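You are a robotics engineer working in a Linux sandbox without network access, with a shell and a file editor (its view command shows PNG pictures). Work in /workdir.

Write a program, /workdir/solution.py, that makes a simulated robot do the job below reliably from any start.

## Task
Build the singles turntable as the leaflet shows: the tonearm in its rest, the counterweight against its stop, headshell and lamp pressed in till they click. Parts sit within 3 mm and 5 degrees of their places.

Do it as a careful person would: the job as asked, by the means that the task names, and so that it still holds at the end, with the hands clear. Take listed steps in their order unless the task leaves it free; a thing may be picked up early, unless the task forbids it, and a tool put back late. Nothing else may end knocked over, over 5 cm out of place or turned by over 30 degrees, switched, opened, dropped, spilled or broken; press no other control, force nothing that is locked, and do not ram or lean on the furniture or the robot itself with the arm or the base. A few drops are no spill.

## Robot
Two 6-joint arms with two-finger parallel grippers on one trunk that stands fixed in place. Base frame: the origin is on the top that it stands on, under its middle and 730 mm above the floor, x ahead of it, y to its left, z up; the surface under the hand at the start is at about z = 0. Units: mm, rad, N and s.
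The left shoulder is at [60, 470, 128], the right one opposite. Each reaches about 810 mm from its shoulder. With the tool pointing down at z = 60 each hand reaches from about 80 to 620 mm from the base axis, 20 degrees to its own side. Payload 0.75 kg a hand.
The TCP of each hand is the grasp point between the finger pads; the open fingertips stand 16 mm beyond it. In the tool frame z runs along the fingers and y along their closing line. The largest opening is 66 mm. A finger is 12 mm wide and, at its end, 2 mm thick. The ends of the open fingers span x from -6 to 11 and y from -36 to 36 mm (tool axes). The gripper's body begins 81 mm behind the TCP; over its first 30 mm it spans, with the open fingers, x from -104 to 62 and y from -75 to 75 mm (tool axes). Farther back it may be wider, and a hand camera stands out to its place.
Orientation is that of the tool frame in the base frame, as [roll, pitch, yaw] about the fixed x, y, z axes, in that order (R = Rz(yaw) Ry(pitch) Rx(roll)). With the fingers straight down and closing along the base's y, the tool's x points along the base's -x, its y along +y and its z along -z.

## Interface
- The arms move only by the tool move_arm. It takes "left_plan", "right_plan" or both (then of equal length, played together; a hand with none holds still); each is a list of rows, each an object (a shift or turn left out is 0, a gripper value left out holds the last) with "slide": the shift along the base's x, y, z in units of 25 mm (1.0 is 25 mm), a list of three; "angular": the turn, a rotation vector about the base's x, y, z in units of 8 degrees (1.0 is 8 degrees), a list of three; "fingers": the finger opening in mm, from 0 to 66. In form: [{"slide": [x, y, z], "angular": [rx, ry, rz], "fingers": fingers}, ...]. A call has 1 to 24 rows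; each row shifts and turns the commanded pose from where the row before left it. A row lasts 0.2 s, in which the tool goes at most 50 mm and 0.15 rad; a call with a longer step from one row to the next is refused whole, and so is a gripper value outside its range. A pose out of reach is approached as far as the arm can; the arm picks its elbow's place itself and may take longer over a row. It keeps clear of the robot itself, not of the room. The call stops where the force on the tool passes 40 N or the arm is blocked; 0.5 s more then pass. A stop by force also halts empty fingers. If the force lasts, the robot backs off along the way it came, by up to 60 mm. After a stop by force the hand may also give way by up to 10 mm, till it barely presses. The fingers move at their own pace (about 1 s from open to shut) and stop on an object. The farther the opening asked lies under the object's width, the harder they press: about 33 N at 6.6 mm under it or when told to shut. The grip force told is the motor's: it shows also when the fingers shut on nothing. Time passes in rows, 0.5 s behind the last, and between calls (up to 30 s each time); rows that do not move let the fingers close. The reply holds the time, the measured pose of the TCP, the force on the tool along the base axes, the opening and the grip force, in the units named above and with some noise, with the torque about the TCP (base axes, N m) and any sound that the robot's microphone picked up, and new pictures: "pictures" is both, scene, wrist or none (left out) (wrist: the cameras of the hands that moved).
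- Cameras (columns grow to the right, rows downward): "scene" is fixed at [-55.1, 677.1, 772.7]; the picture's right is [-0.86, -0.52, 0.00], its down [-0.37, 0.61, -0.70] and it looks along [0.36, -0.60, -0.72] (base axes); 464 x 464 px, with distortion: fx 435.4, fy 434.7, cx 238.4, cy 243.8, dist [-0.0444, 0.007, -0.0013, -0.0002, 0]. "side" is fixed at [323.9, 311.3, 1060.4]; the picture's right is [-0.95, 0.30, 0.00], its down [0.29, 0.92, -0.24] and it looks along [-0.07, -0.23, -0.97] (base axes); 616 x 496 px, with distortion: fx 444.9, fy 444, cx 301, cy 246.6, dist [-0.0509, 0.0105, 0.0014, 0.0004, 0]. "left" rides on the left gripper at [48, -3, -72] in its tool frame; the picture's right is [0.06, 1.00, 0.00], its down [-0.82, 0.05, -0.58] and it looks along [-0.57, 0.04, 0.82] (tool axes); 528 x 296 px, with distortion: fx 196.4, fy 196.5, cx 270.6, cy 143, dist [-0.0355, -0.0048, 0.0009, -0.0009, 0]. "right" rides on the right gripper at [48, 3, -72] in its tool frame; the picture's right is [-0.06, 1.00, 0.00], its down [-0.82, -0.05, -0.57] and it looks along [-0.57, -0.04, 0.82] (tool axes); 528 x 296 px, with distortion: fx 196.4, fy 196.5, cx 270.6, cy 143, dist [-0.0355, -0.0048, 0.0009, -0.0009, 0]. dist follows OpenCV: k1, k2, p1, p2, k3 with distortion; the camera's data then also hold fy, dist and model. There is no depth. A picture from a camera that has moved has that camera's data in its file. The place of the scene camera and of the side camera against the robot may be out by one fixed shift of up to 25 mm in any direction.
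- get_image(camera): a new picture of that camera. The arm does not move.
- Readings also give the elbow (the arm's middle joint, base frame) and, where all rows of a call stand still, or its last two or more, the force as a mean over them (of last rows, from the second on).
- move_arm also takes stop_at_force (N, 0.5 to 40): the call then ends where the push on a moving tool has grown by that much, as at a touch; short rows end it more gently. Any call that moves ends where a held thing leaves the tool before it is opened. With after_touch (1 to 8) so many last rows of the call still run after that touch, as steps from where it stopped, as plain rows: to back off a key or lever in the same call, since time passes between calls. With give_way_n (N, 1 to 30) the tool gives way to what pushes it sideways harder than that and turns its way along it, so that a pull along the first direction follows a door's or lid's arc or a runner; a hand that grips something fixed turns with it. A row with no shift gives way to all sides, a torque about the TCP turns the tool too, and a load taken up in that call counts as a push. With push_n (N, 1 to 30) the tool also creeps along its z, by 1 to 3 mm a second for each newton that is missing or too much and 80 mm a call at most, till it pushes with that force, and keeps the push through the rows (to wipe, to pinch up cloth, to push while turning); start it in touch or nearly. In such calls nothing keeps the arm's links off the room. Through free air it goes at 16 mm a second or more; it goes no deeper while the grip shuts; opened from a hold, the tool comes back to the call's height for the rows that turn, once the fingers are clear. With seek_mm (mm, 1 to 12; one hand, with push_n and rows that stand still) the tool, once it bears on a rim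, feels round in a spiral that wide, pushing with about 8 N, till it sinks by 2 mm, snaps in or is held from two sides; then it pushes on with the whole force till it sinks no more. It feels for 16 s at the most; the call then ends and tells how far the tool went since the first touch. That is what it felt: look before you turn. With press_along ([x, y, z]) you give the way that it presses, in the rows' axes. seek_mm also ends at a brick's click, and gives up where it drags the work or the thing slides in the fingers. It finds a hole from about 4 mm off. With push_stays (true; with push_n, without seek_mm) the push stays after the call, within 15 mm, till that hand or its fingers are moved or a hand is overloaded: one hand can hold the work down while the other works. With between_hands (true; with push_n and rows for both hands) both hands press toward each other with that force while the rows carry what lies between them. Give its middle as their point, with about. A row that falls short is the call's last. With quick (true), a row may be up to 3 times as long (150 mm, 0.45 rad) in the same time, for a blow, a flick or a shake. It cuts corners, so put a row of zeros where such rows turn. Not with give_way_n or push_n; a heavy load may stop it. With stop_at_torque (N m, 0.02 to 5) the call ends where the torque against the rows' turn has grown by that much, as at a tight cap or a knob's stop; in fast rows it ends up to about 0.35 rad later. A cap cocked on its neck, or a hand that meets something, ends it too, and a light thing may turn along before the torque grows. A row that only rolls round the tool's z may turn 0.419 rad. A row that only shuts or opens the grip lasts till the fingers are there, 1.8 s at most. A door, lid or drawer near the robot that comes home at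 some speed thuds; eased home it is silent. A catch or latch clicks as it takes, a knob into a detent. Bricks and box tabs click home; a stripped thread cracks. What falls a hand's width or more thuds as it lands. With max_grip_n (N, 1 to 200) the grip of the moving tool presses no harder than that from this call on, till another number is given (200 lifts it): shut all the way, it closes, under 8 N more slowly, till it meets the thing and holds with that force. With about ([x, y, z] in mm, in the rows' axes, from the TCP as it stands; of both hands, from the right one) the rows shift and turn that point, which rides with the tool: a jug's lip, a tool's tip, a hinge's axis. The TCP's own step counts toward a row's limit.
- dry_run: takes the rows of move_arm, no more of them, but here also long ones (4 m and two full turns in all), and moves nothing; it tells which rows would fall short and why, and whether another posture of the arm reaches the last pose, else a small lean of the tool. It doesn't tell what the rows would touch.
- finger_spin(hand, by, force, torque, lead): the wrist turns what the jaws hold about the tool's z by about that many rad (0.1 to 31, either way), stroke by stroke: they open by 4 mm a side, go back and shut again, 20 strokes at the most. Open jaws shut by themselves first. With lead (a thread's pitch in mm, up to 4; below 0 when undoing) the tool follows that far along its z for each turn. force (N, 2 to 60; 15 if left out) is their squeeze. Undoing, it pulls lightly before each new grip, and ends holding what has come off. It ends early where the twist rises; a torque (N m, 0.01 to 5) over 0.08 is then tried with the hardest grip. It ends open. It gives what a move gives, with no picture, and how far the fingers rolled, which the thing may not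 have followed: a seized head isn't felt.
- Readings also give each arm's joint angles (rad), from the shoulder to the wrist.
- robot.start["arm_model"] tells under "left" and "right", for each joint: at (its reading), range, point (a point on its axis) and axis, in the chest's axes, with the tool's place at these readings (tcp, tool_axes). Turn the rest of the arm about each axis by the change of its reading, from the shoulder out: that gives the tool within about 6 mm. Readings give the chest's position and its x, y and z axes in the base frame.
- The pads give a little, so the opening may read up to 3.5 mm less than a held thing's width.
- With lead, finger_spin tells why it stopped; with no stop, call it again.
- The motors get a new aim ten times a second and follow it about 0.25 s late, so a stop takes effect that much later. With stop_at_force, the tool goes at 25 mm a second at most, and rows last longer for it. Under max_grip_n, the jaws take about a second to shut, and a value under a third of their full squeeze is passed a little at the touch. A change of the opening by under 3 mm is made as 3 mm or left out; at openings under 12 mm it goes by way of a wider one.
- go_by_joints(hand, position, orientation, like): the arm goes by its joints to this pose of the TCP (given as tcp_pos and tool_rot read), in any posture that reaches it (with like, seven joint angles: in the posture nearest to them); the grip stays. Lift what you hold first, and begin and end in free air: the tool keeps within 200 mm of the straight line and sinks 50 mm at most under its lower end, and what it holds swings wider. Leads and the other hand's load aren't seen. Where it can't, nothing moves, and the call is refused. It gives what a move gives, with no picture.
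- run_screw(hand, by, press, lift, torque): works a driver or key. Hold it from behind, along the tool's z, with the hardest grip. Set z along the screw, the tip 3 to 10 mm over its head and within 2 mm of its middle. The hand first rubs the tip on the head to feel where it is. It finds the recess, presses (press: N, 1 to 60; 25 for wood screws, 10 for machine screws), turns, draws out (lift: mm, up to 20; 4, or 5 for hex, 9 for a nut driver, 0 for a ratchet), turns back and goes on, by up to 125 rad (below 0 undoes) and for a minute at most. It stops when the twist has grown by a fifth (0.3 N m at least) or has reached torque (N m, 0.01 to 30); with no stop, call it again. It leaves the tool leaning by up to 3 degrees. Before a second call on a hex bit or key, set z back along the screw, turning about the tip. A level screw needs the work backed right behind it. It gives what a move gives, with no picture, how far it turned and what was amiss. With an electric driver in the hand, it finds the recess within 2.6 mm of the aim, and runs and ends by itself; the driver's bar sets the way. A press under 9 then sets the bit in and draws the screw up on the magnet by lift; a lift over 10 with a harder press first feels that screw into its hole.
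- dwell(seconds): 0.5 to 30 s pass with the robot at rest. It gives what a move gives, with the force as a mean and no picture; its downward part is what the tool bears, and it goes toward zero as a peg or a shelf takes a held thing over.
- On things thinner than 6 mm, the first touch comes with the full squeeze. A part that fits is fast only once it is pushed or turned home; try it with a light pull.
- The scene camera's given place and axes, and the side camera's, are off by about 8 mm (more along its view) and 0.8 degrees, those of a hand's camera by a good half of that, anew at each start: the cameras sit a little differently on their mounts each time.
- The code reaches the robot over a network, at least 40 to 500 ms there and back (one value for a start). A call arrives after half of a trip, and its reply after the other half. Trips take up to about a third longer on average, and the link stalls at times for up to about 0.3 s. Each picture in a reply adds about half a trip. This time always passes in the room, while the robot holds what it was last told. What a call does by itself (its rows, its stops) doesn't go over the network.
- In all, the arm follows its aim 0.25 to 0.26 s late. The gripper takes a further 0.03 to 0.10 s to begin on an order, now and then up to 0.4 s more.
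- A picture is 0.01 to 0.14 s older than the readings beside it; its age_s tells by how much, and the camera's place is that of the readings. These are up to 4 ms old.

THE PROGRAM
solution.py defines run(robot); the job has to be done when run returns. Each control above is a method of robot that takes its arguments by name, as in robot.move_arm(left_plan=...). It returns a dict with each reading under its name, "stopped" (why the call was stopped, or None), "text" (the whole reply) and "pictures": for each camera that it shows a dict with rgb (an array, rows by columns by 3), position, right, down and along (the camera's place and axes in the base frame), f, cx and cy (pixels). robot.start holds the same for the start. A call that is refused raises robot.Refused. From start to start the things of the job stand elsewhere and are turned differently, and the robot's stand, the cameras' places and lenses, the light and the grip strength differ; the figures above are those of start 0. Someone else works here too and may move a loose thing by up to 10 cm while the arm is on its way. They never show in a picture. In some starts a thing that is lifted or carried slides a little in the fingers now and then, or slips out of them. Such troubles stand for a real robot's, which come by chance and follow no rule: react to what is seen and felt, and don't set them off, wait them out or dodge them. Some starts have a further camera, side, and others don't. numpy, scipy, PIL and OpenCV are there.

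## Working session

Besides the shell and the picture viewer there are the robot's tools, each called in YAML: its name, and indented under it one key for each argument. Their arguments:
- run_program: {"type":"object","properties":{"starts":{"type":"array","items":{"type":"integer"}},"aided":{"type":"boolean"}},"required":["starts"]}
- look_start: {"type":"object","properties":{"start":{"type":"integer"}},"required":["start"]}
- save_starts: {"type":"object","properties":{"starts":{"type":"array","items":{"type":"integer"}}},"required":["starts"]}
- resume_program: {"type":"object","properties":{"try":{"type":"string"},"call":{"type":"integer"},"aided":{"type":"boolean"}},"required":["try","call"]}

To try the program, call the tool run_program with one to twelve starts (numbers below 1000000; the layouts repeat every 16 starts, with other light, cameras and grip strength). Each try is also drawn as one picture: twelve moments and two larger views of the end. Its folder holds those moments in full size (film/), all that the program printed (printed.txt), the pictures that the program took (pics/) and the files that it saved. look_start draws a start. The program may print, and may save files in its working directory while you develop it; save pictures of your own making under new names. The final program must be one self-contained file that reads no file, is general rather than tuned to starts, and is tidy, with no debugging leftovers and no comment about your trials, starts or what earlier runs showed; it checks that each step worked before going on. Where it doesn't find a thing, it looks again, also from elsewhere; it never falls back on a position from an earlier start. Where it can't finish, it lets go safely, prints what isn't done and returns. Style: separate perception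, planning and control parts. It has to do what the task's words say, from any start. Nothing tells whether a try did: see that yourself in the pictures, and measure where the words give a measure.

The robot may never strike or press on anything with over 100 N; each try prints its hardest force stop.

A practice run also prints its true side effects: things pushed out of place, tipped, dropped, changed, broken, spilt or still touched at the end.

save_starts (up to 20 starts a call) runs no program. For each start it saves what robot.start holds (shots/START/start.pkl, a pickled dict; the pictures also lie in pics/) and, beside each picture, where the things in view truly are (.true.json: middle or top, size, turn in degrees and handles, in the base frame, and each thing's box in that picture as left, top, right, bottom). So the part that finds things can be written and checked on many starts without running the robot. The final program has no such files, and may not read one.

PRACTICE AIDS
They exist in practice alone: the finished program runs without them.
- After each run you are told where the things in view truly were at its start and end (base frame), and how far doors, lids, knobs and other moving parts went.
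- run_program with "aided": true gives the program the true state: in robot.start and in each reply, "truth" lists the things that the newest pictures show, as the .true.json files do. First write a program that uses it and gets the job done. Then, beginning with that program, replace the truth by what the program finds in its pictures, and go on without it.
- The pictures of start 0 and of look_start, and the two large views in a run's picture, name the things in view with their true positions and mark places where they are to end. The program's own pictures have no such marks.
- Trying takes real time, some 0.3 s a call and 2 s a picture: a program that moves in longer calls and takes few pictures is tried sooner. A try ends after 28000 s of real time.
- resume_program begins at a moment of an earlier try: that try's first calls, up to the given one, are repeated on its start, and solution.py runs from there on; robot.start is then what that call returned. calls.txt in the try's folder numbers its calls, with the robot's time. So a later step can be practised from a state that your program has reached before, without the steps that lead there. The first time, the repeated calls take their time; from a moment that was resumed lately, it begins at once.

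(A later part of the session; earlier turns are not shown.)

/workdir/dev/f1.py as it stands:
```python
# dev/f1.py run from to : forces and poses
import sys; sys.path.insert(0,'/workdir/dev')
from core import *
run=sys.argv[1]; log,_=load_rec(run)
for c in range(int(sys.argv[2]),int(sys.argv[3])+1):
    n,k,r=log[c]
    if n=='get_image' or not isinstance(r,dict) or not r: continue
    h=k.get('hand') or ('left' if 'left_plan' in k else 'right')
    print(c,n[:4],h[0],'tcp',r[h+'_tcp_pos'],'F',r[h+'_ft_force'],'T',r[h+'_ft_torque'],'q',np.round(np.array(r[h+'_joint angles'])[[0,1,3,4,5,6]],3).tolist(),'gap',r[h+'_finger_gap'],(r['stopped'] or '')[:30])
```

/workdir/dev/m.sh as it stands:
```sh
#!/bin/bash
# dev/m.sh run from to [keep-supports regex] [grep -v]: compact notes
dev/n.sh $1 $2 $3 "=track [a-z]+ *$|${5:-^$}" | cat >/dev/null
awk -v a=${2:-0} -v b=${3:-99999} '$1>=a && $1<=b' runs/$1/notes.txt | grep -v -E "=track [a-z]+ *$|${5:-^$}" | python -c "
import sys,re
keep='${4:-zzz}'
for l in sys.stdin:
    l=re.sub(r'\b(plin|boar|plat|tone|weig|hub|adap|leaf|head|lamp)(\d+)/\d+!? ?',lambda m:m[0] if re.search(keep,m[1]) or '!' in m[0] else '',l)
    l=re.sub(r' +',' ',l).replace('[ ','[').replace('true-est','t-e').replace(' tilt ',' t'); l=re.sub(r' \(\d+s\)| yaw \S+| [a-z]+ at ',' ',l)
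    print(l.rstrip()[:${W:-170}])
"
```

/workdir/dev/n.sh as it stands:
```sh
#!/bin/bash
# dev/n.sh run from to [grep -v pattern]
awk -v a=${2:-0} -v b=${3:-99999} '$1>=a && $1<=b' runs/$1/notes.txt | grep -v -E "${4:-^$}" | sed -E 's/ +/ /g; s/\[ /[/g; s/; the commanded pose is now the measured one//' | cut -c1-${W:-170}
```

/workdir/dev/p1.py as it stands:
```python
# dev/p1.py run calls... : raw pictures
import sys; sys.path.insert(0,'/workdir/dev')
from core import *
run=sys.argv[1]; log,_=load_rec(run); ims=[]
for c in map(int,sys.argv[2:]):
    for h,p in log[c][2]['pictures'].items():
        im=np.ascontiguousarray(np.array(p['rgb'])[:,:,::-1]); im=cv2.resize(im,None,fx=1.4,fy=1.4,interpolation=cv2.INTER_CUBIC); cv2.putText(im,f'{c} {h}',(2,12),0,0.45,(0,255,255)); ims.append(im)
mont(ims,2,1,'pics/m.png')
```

run_program:
  starts: [160,161,162,163,164,165,166,167,168,169,170,171]
  aided: true

```text
start 160: the program ran to its end; ended at 775 s after 328 calls; force stops 0; side effects: none; picture: runs/033_start160/film.png
truly, at the start (base frame, mm): spoked platter middle [340.0, 432.0, 12.0], turned 85.0 degrees; spindle hub middle [498.0, -243.0, 39.0], turned -92.0 degrees; tonearm middle [376.0, -308.0, 45.0], turned -78.0 degrees; centre adapter middle [159.0, -10.0, 8.0], turned 97.0 degrees; counterweight middle [413.0, -229.0, 32.0], turned -78.0 degrees; headshell middle [274.0, -258.0, 35.0], turned -78.0 degrees; stylus lamp middle [320.0, -232.0, 24.0], turned 74.0 degrees; turntable plinth middle [325.0, 100.0, 54.0], turned -90.0 degrees; parts board middle [343.0, -238.0, 31.0], turned -78.0 degrees; turntable leaflet middle [599.0, 160.0, 133.0], turned -96.0 degrees
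truly, at the end (base frame, mm): spoked platter middle [330.0, 140.0, 66.0], turned 45.0 degrees; spindle hub middle [330.0, 140.0, 61.0], turned -32.0 degrees; tonearm middle [358.0, -5.0, 91.0], turned -90.0 degrees; centre adapter middle [330.0, 140.0, 86.0], turned 111.0 degrees; counterweight middle [427.0, -5.0, 101.0], turned 90.0 degrees; headshell middle [254.0, -4.0, 97.0], turned -90.0 degrees; stylus lamp middle [228.0, 65.0, 71.0], turned -59.0 degrees; parts board middle [343.0, -238.0, 31.0], turned -78.0 degrees; turntable plinth middle [325.0, 100.0, 54.0], turned -90.0 degrees
Trouble: the tonearm has shifted in the fingers.
The turntable is built.

start 161: the program ran to its end; ended at 851 s after 316 calls; force stops 0; side effects: none; picture: runs/033_start161/film.png
truly, at the start (base frame, mm): spoked platter middle [295.0, 387.0, 12.0], turned -83.0 degrees; spindle hub middle [89.0, -98.0, 39.0], turned 179.0 degrees; tonearm middle [242.0, -280.0, 45.0], turned -90.0 degrees; centre adapter middle [237.0, -346.0, 8.0], turned -163.0 degrees; counterweight middle [295.0, -211.0, 32.0], turned -90.0 degrees; headshell middle [154.0, -210.0, 35.0], turned -90.0 degrees; stylus lamp middle [206.0, -124.0, 24.0], turned -90.0 degrees; turntable plinth middle [225.0, 100.0, 54.0], turned -90.0 degrees; turntable leaflet middle [537.0, 23.0, 133.0], turned -83.0 degrees; parts board middle [225.0, -205.0, 31.0], turned -90.0 degrees
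truly, at the end (base frame, mm): spoked platter middle [230.0, 140.0, 66.0], turned -150.0 degrees; spindle hub middle [230.0, 140.0, 61.0], turned -105.0 degrees; tonearm middle [257.0, -5.0, 91.0], turned -90.0 degrees; centre adapter middle [230.0, 140.0, 86.0], turned 153.0 degrees; counterweight middle [326.0, -5.0, 101.0], turned -90.0 degrees; headshell middle [153.0, -6.0, 97.0], turned -90.0 degrees; stylus lamp middle [128.0, 65.0, 71.0], turned -65.0 degrees; parts board middle [225.0, -205.0, 31.0], turned -90.0 degrees; turntable plinth middle [225.0, 100.0, 54.0], turned -90.0 degrees
Trouble: the fingers have not got hold of the lamp.
The turntable is built.

start 162: the program ran to its end; ended at 880 s after 328 calls; force stops 0; side effects: none; picture: runs/033_start162/film.png
truly, at the start (base frame, mm): spoked platter middle [155.0, 270.0, 12.0], turned -92.0 degrees; spindle hub middle [442.0, -92.0, 39.0], turned 60.0 degrees; tonearm middle [324.0, -465.0, 45.0], turned -84.0 degrees; centre adapter middle [319.0, -230.0, 8.0], turned -167.0 degrees; counterweight middle [369.0, -391.0, 32.0], turned -84.0 degrees; headshell middle [228.0, -405.0, 35.0], turned -84.0 degrees; stylus lamp middle [268.0, -314.0, 23.0], turned -73.0 degrees; parts board middle [299.0, -393.0, 31.0], turned -84.0 degrees; turntable plinth middle [275.0, -50.0, 54.0], turned -90.0 degrees
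truly, at the end (base frame, mm): spoked platter middle [280.0, -10.0, 66.0], turned -120.0 degrees; spindle hub middle [280.0, -10.0, 61.0], turned 60.0 degrees; tonearm middle [307.0, -155.0, 91.0], turned -90.0 degrees; centre adapter middle [280.0, -10.0, 86.0], turned 106.0 degrees; counterweight middle [376.0, -155.0, 101.0], turned -90.0 degrees; headshell middle [203.0, -154.0, 97.0], turned -90.0 degrees; stylus lamp middle [178.0, -85.0, 71.0], turned -174.0 degrees; parts board middle [299.0, -393.0, 31.0], turned -84.0 degrees
The turntable is built.

start 163: the program ran to its end; ended at 917 s after 362 calls; force stops 0; side effects: none; picture: runs/033_start163/film.png
truly, at the start (base frame, mm): spoked platter middle [247.0, 395.0, 12.0], turned -104.0 degrees; spindle hub middle [495.0, 38.0, 39.0], turned -77.0 degrees; tonearm middle [333.0, -307.0, 45.0], turned -86.0 degrees; centre adapter middle [482.0, -122.0, 8.0], turned -91.0 degrees; counterweight middle [381.0, -234.0, 32.0], turned -86.0 degrees; headshell middle [240.0, -243.0, 35.0], turned -86.0 degrees; stylus lamp middle [270.0, -79.0, 8.0], turned -171.0 degrees; turntable plinth middle [325.0, 100.0, 54.0], turned -90.0 degrees; parts board middle [311.0, -233.0, 31.0], turned -86.0 degrees; turntable leaflet middle [664.0, 54.0, 133.0], turned -92.0 degrees
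truly, at the end (base frame, mm): spoked platter middle [330.0, 141.0, 66.0], turned -150.0 degrees; spindle hub middle [330.0, 140.0, 61.0], turned -93.0 degrees; tonearm middle [357.0, -5.0, 91.0], turned -90.0 degrees; centre adapter middle [330.0, 140.0, 86.0], turned -76.0 degrees; counterweight middle [426.0, -5.0, 101.0], turned 90.0 degrees; headshell middle [253.0, -4.0, 97.0], turned -90.0 degrees; stylus lamp middle [228.0, 65.0, 71.0], turned -35.0 degrees; parts board middle [311.0, -233.0, 31.0], turned -86.0 degrees; turntable plinth middle [325.0, 100.0, 54.0], turned -90.0 degrees
Trouble: the right hand does not come to rest where it should.
Trouble: the lamp is no longer where it was.
The turntable is built.

start 164: the program ran to its end; ended at 793 s after 351 calls; force stops 0; side effects: none; picture: runs/033_start164/film.png
truly, at the start (base frame, mm): spoked platter middle [334.0, 333.0, 12.0], turned -16.0 degrees; spindle hub middle [358.0, -218.0, 55.0], turned 4.0 degrees; tonearm middle [341.0, -366.0, 45.0], turned -98.0 degrees; centre adapter middle [216.0, -185.0, 17.0], turned -43.0 degrees; counterweight middle [402.0, -305.0, 32.0], turned -98.0 degrees; headshell middle [262.0, -285.0, 35.0], turned -98.0 degrees; stylus lamp middle [291.0, -246.0, 24.0], turned -144.0 degrees; turntable plinth middle [275.0, 50.0, 54.0], turned -90.0 degrees; parts board middle [334.0, -290.0, 31.0], turned -98.0 degrees; turntable leaflet middle [615.0, 52.0, 133.0], turned -91.0 degrees
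truly, at the end (base frame, mm): spoked platter middle [281.0, 90.0, 66.0], turned -58.0 degrees; spindle hub middle [280.0, 90.0, 61.0], turned 50.0 degrees; tonearm middle [307.0, -55.0, 91.0], turned -90.0 degrees; centre adapter middle [280.0, 90.0, 86.0], turned -135.0 degrees; counterweight middle [376.0, -55.0, 101.0], turned -90.0 degrees; headshell middle [203.0, -54.0, 97.0], turned -90.0 degrees; stylus lamp middle [178.0, 15.0, 71.0], turned -86.0 degrees; parts board middle [334.0, -290.0, 31.0], turned -98.0 degrees
Trouble: the platter has slipped out of the fingers.
Trouble: the weight does not lie in the fingers as it should.
Trouble: the weight has slipped out of the fingers.
The turntable is built.

start 165: the program ran to its end; ended at 985 s after 364 calls; force stops 0; side effects: none; picture: runs/033_start165/film.png
truly, at the start (base frame, mm): spoked platter middle [289.0, 458.0, 12.0], turned -6.0 degrees; spindle hub middle [164.0, -204.0, 39.0], turned -75.0 degrees; tonearm middle [427.0, -312.0, 45.0], turned -79.0 degrees; centre adapter middle [282.0, -331.0, 18.0], turned -10.0 degrees; counterweight middle [466.0, -234.0, 32.0], turned -79.0 degrees; headshell middle [327.0, -260.0, 35.0], turned -79.0 degrees; stylus lamp middle [352.0, -197.0, 24.0], turned 23.0 degrees; parts board middle [396.0, -241.0, 31.0], turned -79.0 degrees; turntable plinth middle [325.0, 100.0, 54.0], turned -90.0 degrees; turntable leaflet middle [605.0, 133.0, 133.0], turned -95.0 degrees
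truly, at the end (base frame, mm): spoked platter middle [330.0, 140.0, 66.0], turned -60.0 degrees; spindle hub middle [330.0, 140.0, 61.0], turned -11.0 degrees; tonearm middle [356.0, -5.0, 91.0], turned -91.0 degrees; centre adapter middle [330.0, 140.0, 86.0], turned -135.0 degrees; counterweight middle [425.0, -6.0, 101.0], turned 90.0 degrees; headshell middle [252.0, -4.0, 97.0], turned -91.0 degrees; stylus lamp middle [227.0, 65.0, 71.0], turned 63.0 degrees; parts board middle [396.0, -241.0, 31.0], turned -79.0 degrees; turntable plinth middle [325.0, 100.0, 54.0], turned -90.0 degrees
The turntable is built.

start 166: the program ran to its end; ended at 751 s after 332 calls; force stops 0; side effects: none; picture: runs/033_start166/film.png
truly, at the start (base frame, mm): spoked platter middle [212.0, 316.0, 12.0], turned 175.0 degrees; spindle hub middle [330.0, -145.0, 39.0], turned 84.0 degrees; tonearm middle [190.0, -322.0, 45.0], turned -97.0 degrees; centre adapter middle [440.0, -221.0, 8.0], turned 130.0 degrees; counterweight middle [250.0, -259.0, 32.0], turned -97.0 degrees; headshell middle [110.0, -242.0, 35.0], turned -97.0 degrees; stylus lamp middle [140.0, -150.0, 24.0], turned -22.0 degrees; turntable plinth middle [275.0, 50.0, 54.0], turned -90.0 degrees; parts board middle [181.0, -245.0, 31.0], turned -97.0 degrees; turntable leaflet middle [573.0, 126.0, 133.0], turned -95.0 degrees
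truly, at the end (base frame, mm): spoked platter middle [281.0, 90.0, 66.0], turned 120.0 degrees; spindle hub middle [280.0, 90.0, 61.0], turned 113.0 degrees; tonearm middle [307.0, -55.0, 91.0], turned -90.0 degrees; centre adapter middle [280.0, 90.0, 86.0], turned 65.0 degrees; counterweight middle [377.0, -55.0, 101.0], turned -90.0 degrees; headshell middle [203.0, -54.0, 97.0], turned -90.0 degrees; stylus lamp middle [178.0, 15.0, 71.0], turned -64.0 degrees; parts board middle [181.0, -245.0, 31.0], turned -97.0 degrees
The turntable is built.

start 167: the program ran to its end; ended at 753 s after 309 calls; force stops 0; side effects: none; picture: runs/033_start167/film.png
truly, at the start (base frame, mm): spoked platter middle [239.0, 385.0, 12.0], turned 81.0 degrees; spindle hub middle [112.0, -300.0, 39.0], turned 65.0 degrees; tonearm middle [302.0, -349.0, 45.0], turned -77.0 degrees; centre adapter middle [391.0, -233.0, 17.0], turned 174.0 degrees; counterweight middle [338.0, -269.0, 32.0], turned -77.0 degrees; headshell middle [200.0, -301.0, 35.0], turned -77.0 degrees; stylus lamp middle [209.0, -175.0, 21.0], turned 106.0 degrees; turntable plinth middle [275.0, 50.0, 54.0], turned -90.0 degrees; turntable leaflet middle [544.0, 35.0, 133.0], turned -86.0 degrees; parts board middle [268.0, -280.0, 31.0], turned -77.0 degrees
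truly, at the end (base frame, mm): spoked platter middle [280.0, 90.0, 66.0], turned -1.0 degrees; spindle hub middle [280.0, 90.0, 61.0], turned -130.0 degrees; tonearm middle [308.0, -55.0, 91.0], turned -90.0 degrees; centre adapter middle [280.0, 90.0, 86.0], turned -120.0 degrees; counterweight middle [376.0, -55.0, 101.0], turned -90.0 degrees; headshell middle [204.0, -54.0, 97.0], turned -90.0 degrees; stylus lamp middle [178.0, 15.0, 71.0], turned -154.0 degrees; parts board middle [268.0, -280.0, 31.0], turned -77.0 degrees
The turntable is built.

start 168: the program ran to its end; ended at 983 s after 384 calls; force stops 0; side effects: none; picture: runs/033_start168/film.png
truly, at the start (base frame, mm): spoked platter middle [348.0, 411.0, 12.0], turned -10.0 degrees; spindle hub middle [168.0, -198.0, 39.0], turned -64.0 degrees; tonearm middle [410.0, -333.0, 45.0], turned -92.0 degrees; centre adapter middle [170.0, -12.0, 8.0], turned 4.0 degrees; counterweight middle [465.0, -266.0, 32.0], turned -92.0 degrees; headshell middle [323.0, -260.0, 35.0], turned -92.0 degrees; stylus lamp middle [361.0, -207.0, 24.0], turned -69.0 degrees; turntable plinth middle [325.0, 50.0, 54.0], turned -90.0 degrees; parts board middle [395.0, -258.0, 31.0], turned -92.0 degrees; turntable leaflet middle [655.0, -49.0, 133.0], turned -86.0 degrees
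truly, at the end (base frame, mm): spoked platter middle [330.0, 91.0, 66.0], turned -45.0 degrees; spindle hub middle [330.0, 90.0, 61.0], turned 85.0 degrees; tonearm middle [357.0, -55.0, 91.0], turned -90.0 degrees; centre adapter middle [330.0, 90.0, 86.0], turned -27.0 degrees; counterweight middle [426.0, -55.0, 101.0], turned -90.0 degrees; headshell middle [253.0, -56.0, 97.0], turned -90.0 degrees; stylus lamp middle [228.0, 15.0, 71.0], turned -163.0 degrees; parts board middle [395.0, -258.0, 31.0], turned -92.0 degrees
The turntable is built.

start 169: the program ran to its end; ended at 916 s after 384 calls; force stops 0; side effects: none; picture: runs/033_start169/film.png
truly, at the start (base frame, mm): spoked platter middle [238.0, 302.0, 12.0], turned 58.0 degrees; spindle hub middle [402.0, -424.0, 39.0], turned -104.0 degrees; tonearm middle [278.0, -386.0, 45.0], turned -105.0 degrees; centre adapter middle [419.0, -307.0, 17.0], turned -22.0 degrees; counterweight middle [347.0, -333.0, 32.0], turned -105.0 degrees; headshell middle [211.0, -295.0, 35.0], turned -105.0 degrees; stylus lamp middle [311.0, -168.0, 7.0], turned -47.0 degrees; parts board middle [281.0, -309.0, 31.0], turned -105.0 degrees; turntable plinth middle [275.0, 0.0, 54.0], turned -90.0 degrees
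truly, at the end (base frame, mm): spoked platter middle [280.0, 40.0, 66.0], turned 31.0 degrees; spindle hub middle [280.0, 40.0, 61.0], turned -48.0 degrees; tonearm middle [307.0, -105.0, 91.0], turned -90.0 degrees; centre adapter middle [280.0, 40.0, 86.0], turned 55.0 degrees; counterweight middle [376.0, -105.0, 101.0], turned -90.0 degrees; headshell middle [203.0, -104.0, 97.0], turned -90.0 degrees; stylus lamp middle [178.0, -35.0, 71.0], turned 154.0 degrees; parts board middle [281.0, -309.0, 31.0], turned -105.0 degrees
Trouble: the tonearm has slipped out of the fingers.
Trouble: the tonearm has slipped out of the fingers.
The turntable is built.

start 170: the program ran to its end; ended at 712 s after 289 calls; force stops 0; side effects: none; picture: runs/033_start170/film.png
truly, at the start (base frame, mm): spoked platter middle [330.0, 376.0, 12.0], turned 8.0 degrees; spindle hub middle [364.0, -175.0, 36.0], turned -68.0 degrees; tonearm middle [267.0, -314.0, 45.0], turned -90.0 degrees; centre adapter middle [69.0, -117.0, 8.0], turned -46.0 degrees; counterweight middle [319.0, -245.0, 32.0], turned -90.0 degrees; headshell middle [177.0, -244.0, 35.0], turned -90.0 degrees; stylus lamp middle [214.0, -169.0, 23.0], turned -11.0 degrees; turntable plinth middle [225.0, 100.0, 54.0], turned -90.0 degrees; turntable leaflet middle [557.0, 130.0, 133.0], turned -87.0 degrees; parts board middle [249.0, -239.0, 31.0], turned -90.0 degrees
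truly, at the end (base frame, mm): spoked platter middle [230.0, 141.0, 66.0], turned -59.0 degrees; spindle hub middle [230.0, 140.0, 61.0], turned -161.0 degrees; tonearm middle [258.0, -5.0, 91.0], turned -90.0 degrees; centre adapter middle [230.0, 140.0, 86.0], turned -151.0 degrees; counterweight middle [326.0, -5.0, 101.0], turned -90.0 degrees; headshell middle [153.0, -4.0, 97.0], turned -90.0 degrees; stylus lamp middle [128.0, 65.0, 71.0], turned 146.0 degrees; parts board middle [249.0, -239.0, 31.0], turned -90.0 degrees; turntable plinth middle [225.0, 100.0, 54.0], turned -90.0 degrees
The turntable is built.

start 171: the program ran to its end; ended at 723 s after 312 calls; force stops 0; side effects: none; picture: runs/033_start171/film.png
truly, at the start (base frame, mm): spoked platter middle [290.0, 367.0, 12.0], turned 145.0 degrees; spindle hub middle [59.0, -223.0, 39.0], turned 5.0 degrees; tonearm middle [286.0, -391.0, 45.0], turned -81.0 degrees; centre adapter middle [394.0, -120.0, 8.0], turned 165.0 degrees; counterweight middle [328.0, -314.0, 32.0], turned -81.0 degrees; headshell middle [188.0, -335.0, 35.0], turned -81.0 degrees; stylus lamp middle [274.0, -193.0, 7.0], turned 98.0 degrees; turntable plinth middle [225.0, 0.0, 54.0], turned -90.0 degrees; parts board middle [258.0, -319.0, 31.0], turned -81.0 degrees; turntable leaflet middle [555.0, -81.0, 133.0], turned -92.0 degrees
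truly, at the end (base frame, mm): spoked platter middle [230.0, 41.0, 66.0], turned 121.0 degrees; spindle hub middle [230.0, 40.0, 61.0], turned -10.0 degrees; tonearm middle [257.0, -105.0, 91.0], turned -90.0 degrees; centre adapter middle [229.0, 41.0, 86.0], turned -179.0 degrees; counterweight middle [326.0, -105.0, 101.0], turned -90.0 degrees; headshell middle [153.0, -104.0, 97.0], turned -90.0 degrees; stylus lamp middle [128.0, -35.0, 71.0], turned -50.0 degrees; parts board middle [258.0, -319.0, 31.0], turned -81.0 degrees
The turntable is built.
```

```bash
cd /workdir; for r in 160 161 163; do echo == $r; grep -n -B9 -A1 "UNABLE" runs/033_start$r/notes.txt | cut -d- -f2- | cut -c1-230 | sed -E 's/(plin|boar|plat|hub|leaf|head|adap)[0-9]+\/[0-9]+ //g; s/  +/ /g' | grep -v "=track [a-z]* *$"; done
```

```text
== 160
 128 =look right weig78/20 tone77/149 | held [ 7.1 0.1 22.9] ax [-10.8 -0.3 -56.3] gap 25.1 | tonearm at [361.9 -0.5 117.3] tilt 0.9 true-est [-2.9 -4.5 -2.3] tilt 90 yaw -90.0 
 132 =home_in right 1.39 5s
 132 =present tonearm aside 0.8 short 21.7 tilt 0.1 
 132 insert tonearm (628s)
 134 =press right 4N aside 1.4 short 19.5 tilt 0.8 gap 25.1 
 135 =look right weig80/18 tone77/150 | held [ 7.1 0.1 22.9] ax [-10.6 -0.3 -56.3] gap 25.1 | tonearm at [360. -1. 111.3] tilt 0.9 true-est [-2. -4. -2.3] tilt 91 yaw -90.0 
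 139 =home_in right 1.47 6s
 141 =press right 4N aside 2.9 short 22.9 tilt 1.1 gap 25.1 
 142 =look right weig82/18 tone75/152 | held [ 6.7 0.1 23.4] ax [ -8.2 -0.3 -56.7] gap 25.1 | tonearm at [363.8 -0.4 112.9] tilt 3.3 true-est [-2.8 -3.6 -1.9] tilt 94 yaw -91.0 
137: 142 UNABLE insert tonearm : the tonearm has shifted in the fingers
 143 =withdraw tonearm aside 3.5 short 34.9 tilt 3.5 
== 161
 217 =sight lamp [m126 s0.77/150 o1.6] [m125 s0.78/144 o1.6] [m121 s0.74/155 o1.6] 6s
 217 =locate lamp lamp at [ 205.8 -124.3 23.6] tilt 89.8 true-est [ 0.2 -0.7 -0.6] tilt 90 yaw -71.0 
 217 =sits lamp False aside 206.0 short -44.7 tilt 89.6 lamp at [ 205.8 -124.3 23.6] tilt 89.8 true-est [ 0.2 -0.7 -0.6] tilt 90 yaw -71.0 
 217 take lamp (824s)
 217 =choose_grip lamp <right w4.6 d11 lean10 op23 c1.9> 343s
 217 grasp lamp (1167s)
 221 =look right lamp74/85 
 223 =look right lamp71/101 
 224 =home_in right 0.47 
221: 227 UNABLE grasp lamp : the fingers have not got hold of the lamp
 227 fit lamp (1188s)
== 163
 131 =look right tone76/157 | held [ 6.7 0.1 25.4] ax [-10.3 -0.3 -56.4] gap 25.0 | tonearm at [357.8 -5.8 121.2] tilt 0.3 true-est [ 0.2 1.8 -1.2] tilt 90 yaw -90.0 
 135 =home_in right 1.07 
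 135 =present tonearm aside 1.0 short 22.5 tilt 0.1 
 135 insert tonearm (667s)
 137 =press right 4N aside 0.8 short 18.1 tilt 0.9 gap 25.0 
 138 =look right tone76/154 | held [ 6.7 0.1 25.4] ax [-10.4 -0.4 -56.3] gap 25.0 | tonearm at [358. -6.6 110.3] tilt 0.8 true-est [ 0. 1.6 -0.3] tilt 91 yaw -90.0 
 141 =home_in right 0.97 
 143 =press right 4N aside 0.9 short 19.8 tilt 0.5 gap 25.0 
 144 =look right tone76/153 | held [ 6.8 0.1 25.4] ax [-10.7 -0.3 -56.3] gap 25.0 | tonearm at [358.8 -5.9 111.5] tilt 0.5 true-est [ 0.2 0.9 -0.5] tilt 90 yaw -90.0 
136: 152 UNABLE home_in right : the right hand does not come to rest where it should
 153 =withdraw tonearm aside 1.6 short 33.4 tilt 0.5 
-
 268 =locate lamp lamp at [272.2 -80.9 7.5] tilt 90.9 true-est [-2.2 1.9 0.5] tilt 90 yaw -171.0 
 268 =sits lamp False aside 154.5 short -60.7 tilt 91.0 lamp at [272.2 -80.9 7.5] tilt 90.9 true-est [-2.2 1.9 0.5] tilt 90 yaw -171.0 
 268 take lamp (962s)
 268 =choose_grip lamp <right w14 d13 lean15 op23 c5.3> 164s
 268 grasp lamp (1126s)
 273 =sight lamp [m10 s0.68/12 o0.6] [m9 s0.63/16 o0.7] [m7 s0.57/19 o0.2] 
 273 =look right tone58/23 lamp7/84! 
254: 273 UNABLE grasp lamp : the lamp is no longer where it was
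 273 fit lamp (1146s)
```

```bash
cd /workdir && export OMP_NUM_THREADS=1 OPENBLAS_NUM_THREADS=1; python dev/f1.py 033_start163 131 153 | cut -c1-150; W=170 dev/m.sh 033_start161 224 300 lamp | grep -v "=look [a-z]* *$" | head -50; python dev/p1.py 033_start161 221 223 231 233
```

```text
132 move r tcp [399.8, -10.1, 118.0] F [12.5, 18.5, 3.4] T [-0.14, 0.12, 0.01] q [0.97, 0.799, 0.702, -0.105, 1.562, 0.976] gap 25.0 
133 move r tcp [398.4, -8.1, 122.4] F [12.4, 17.6, 3.8] T [-0.2, 0.07, -0.01] q [0.976, 0.798, 0.689, -0.106, 1.571, 0.974] gap 25.0 
134 move r tcp [398.3, -7.9, 126.5] F [9.5, 14.7, 3.2] T [-0.17, 0.04, -0.03] q [0.974, 0.799, 0.672, -0.101, 1.585, 0.976] gap 25.0 
135 move r tcp [399.9, -9.0, 120.0] F [11.4, 17.1, 3.5] T [-0.12, 0.12, 0.01] q [0.972, 0.801, 0.689, -0.105, 1.569, 0.974] gap 25.0 
136 move r tcp [398.4, -9.2, 116.4] F [8.1, 15.0, 9.4] T [-0.19, 0.19, 0.03] q [0.974, 0.777, 0.747, -0.105, 1.522, 0.977] gap 25.0 
137 go_b r tcp [398.2, -9.2, 116.3] F [9.0, 13.5, 7.5] T [-0.19, 0.25, -0.01] q [0.974, 0.777, 0.749, -0.105, 1.52, 0.977] gap 25.0 
139 move r tcp [400.1, -8.7, 122.5] F [11.5, 15.7, 2.9] T [-0.18, 0.04, -0.04] q [0.97, 0.805, 0.675, -0.101, 1.58, 0.967] gap 25.0 
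140 move r tcp [401.6, -9.5, 121.1] F [10.1, 15.8, 3.4] T [-0.17, 0.13, -0.01] q [0.969, 0.803, 0.681, -0.103, 1.573, 0.972] gap 25.0 
141 move r tcp [401.6, -9.1, 119.5] F [9.9, 15.8, 3.0] T [-0.17, 0.08, -0.02] q [0.969, 0.813, 0.668, -0.103, 1.581, 0.967] gap 25.0 
142 move r tcp [399.3, -8.5, 117.0] F [7.3, 13.9, 8.5] T [-0.21, 0.23, -0.01] q [0.972, 0.791, 0.719, -0.101, 1.543, 0.976] gap 25.0 
143 go_b r tcp [399.2, -8.5, 117.1] F [3.0, 4.3, 1.5] T [-0.08, 0.13, 0.01] q [0.972, 0.791, 0.721, -0.103, 1.543, 0.976] gap 25.0 
145 move r tcp [398.1, -9.2, 115.6] F [13.1, 19.5, 1.7] T [-0.19, 0.02, -0.01] q [0.974, 0.794, 0.719, -0.105, 1.548, 0.977] gap 25.0 
146 move r tcp [397.2, -9.3, 117.0] F [14.5, 19.1, 2.6] T [-0.18, 0.09, 0.03] q [0.974, 0.794, 0.714, -0.101, 1.555, 0.983] gap 25.0 
147 move r tcp [396.9, -9.1, 123.3] F [12.5, 15.8, 1.9] T [-0.12, 0.15, -0.03] q [0.976, 0.791, 0.7, -0.103, 1.569, 0.976] gap 25.0 
148 move r tcp [396.6, -8.6, 123.5] F [9.6, 15.2, 2.7] T [-0.15, 0.09, -0.06] q [0.976, 0.789, 0.7, -0.099, 1.567, 0.976] gap 25.0 
149 move r tcp [397.0, -9.0, 117.2] F [12.4, 17.0, 3.2] T [-0.12, 0.13, -0.02] q [0.976, 0.798, 0.707, -0.103, 1.562, 0.974] gap 25.0 
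150 move r tcp [397.8, -7.8, 123.4] F [9.6, 15.3, 3.1] T [-0.2, 0.06, -0.01] q [0.976, 0.796, 0.689, -0.103, 1.571, 0.979] gap 25.0 
151 move r tcp [397.3, -9.0, 116.8] F [12.2, 20.0, 2.0] T [-0.17, 0.06, -0.01] q [0.976, 0.784, 0.733, -0.103, 1.538, 0.977] gap 25.0 
152 move r tcp [397.8, -8.4, 125.7] F [8.6, 13.6, 2.9] T [-0.22, 0.04, 0.02] q [0.974, 0.785, 0.7, -0.101, 1.564, 0.976] gap 25.0 
153 move r tcp [398.3, -7.8, 130.7] F [-12.6, -17.6, -6.1] T [0.16, -0.14, 0.0] q [0.974, 0.805, 0.649, -0.099, 1.602, 0.972] gap 25.0 
 224 =home_in right 0.47
 227 UNABLE grasp lamp : the fingers have not got hold of the lamp
 227 fit lamp
 227 locate plinth
 230 =look right lamp72/34
 233 =sight plinth [m1125 s0.81/185 o1.1] [m1124 s0.81/185 o1.1] [m563 s0.40/137 o0.7]
 233 =locate plinth [222.7 100.5 53.4] t0.0 t-e [2.3 -0.5 0.6] t0
 233 locate lamp
 238 =sight lamp [m132 s0.78/163 o1.6] [m130 s0.77/161 o1.6] [m130 s0.78/160 o1.6] 5s
 238 =locate lamp [206.1 -123.8 24.1] t90.7 t-e [0.9 -0.2 -0.1] t90
 238 =sits lamp False aside 205.2 short -44.1 t90.7 [206.1 -123.8 24.1] t90.7 t-e [0.9 -0.2 -0.1] t90
 238 take lamp
 238 =choose_grip lamp <right w4.6 d11 lean10 op23 c1.6> 87s
 238 grasp lamp
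 241 =look right lamp72/88
 243 =look right lamp67/117
 244 =home_in right 1.30
 245 =grasp lamp [-0.6 -0. 10.1] gap 4.7
 247 =look right lamp71/150 | held [0.1 -0. 9.8] ax [56.4 -0.2 -10.1] gap 4.7 | [208. -121.8 68. ] t89.9 t-e [-0. -0.2 -2. ] t89
 247 =take lamp [208. -121.8 68. ] t89.9 t-e [-0. -0.2 -2. ] t89
 247 hand_over lamp
 250 =look right lamp73/143 | held [0.2 -0. 9.8] ax [56.4 -0.1 -9.9] gap 4.7 | [336.9 10.8 221. ] t30.3 t-e [0.1 0.2 -2. ] t30
 250 grasp lamp
 253 =look left lamp74/62
 255 =look left lamp68/86
 258 =home_in left 1.08 5s
 259 =grasp lamp [12.1 0. 32.7] gap 13.6
 262 =look left lamp56/92 | held [12.4 -0.2 31.8] ax [-18.6 0.5 -54.2] gap 13.6 | [337.5 14.7 220.3] t32.3 t-e [1.5 -4.7 -2.3] t31
 262 =hand_over lamp [337.5 14.7 220.3] t32.3 t-e [1.5 -4.7 -2.3] t31
 262 =make_ready lamp <left w14 d8 lean19 op32 c0.7> 33s
 262 present lamp
 265 =look left lamp78/110 | held [12.9 -0.1 32. ] ax [-19.5 0.3 -53.9] gap 13.6 | [127.4 65.2 97.8] t1.4 t-e [2.6 -2.2 -2.8] t2
 265 look_across lamp
 269 =look right lamp75/30
 271 =look_across lamp [127. 65.1 97.9] t4.0 t-e [2. -0.1 -1.9] t2
 273 =look left lamp76/105 | held [12.8 -0.1 33.5] ax [-21.1 0.2 -53.3] gap 13.6 | [126. 65.9 89.4] t0.7 t-e [2. -0.9 -1.4] t2
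 276 =home_in left 0.50 5s
 276 =present lamp aside 0.5 short 12.9 t0.2
 276 insert lamp
 278 =press left 4N aside 0.4 short 0.7 t0.1 gap 13.6 5s
 279 =look left lamp79/98 | held [14.5 -0. 32.3] ax [-23.8 0.1 -52.1] gap 13.6 | [125.9 65.4 73.1] t3.0 t-e [2.1 -1.4 -1.1] t2
 280 =push left 6N off [0. -0.2 -0.2] [-0.2 0.1 -0.1] F[0.3, -6.6, 7.1] aside 1.7 short 1.2 t2.9
 281 =push left 9N off [-0.1 0.1 -0.1] [0. -0.1 -0.1] F[1.1, -3.9, 6.1] aside 2.0 short 1.1 t3.0
 282 =push left 12N off [-0.5 0.8 0.1] [0. -0.1 -0.2] F[0.2, -4.3, 6.6] aside 2.8 short 1.2 t3.0
 283 =insert lamp aside 2.8 short 1.4 t3.0
 283 release lamp
 286 =look left lamp75/68
 286 =release lamp aside 0.1 short 0.7 t0.2
 286 =sits lamp False aside 0.1 short 0.7 t0.2 [126.1 65.1 72.3] t0.2 t-e [1.9 -0.1 -0.3] t0
 286 poke lamp
```

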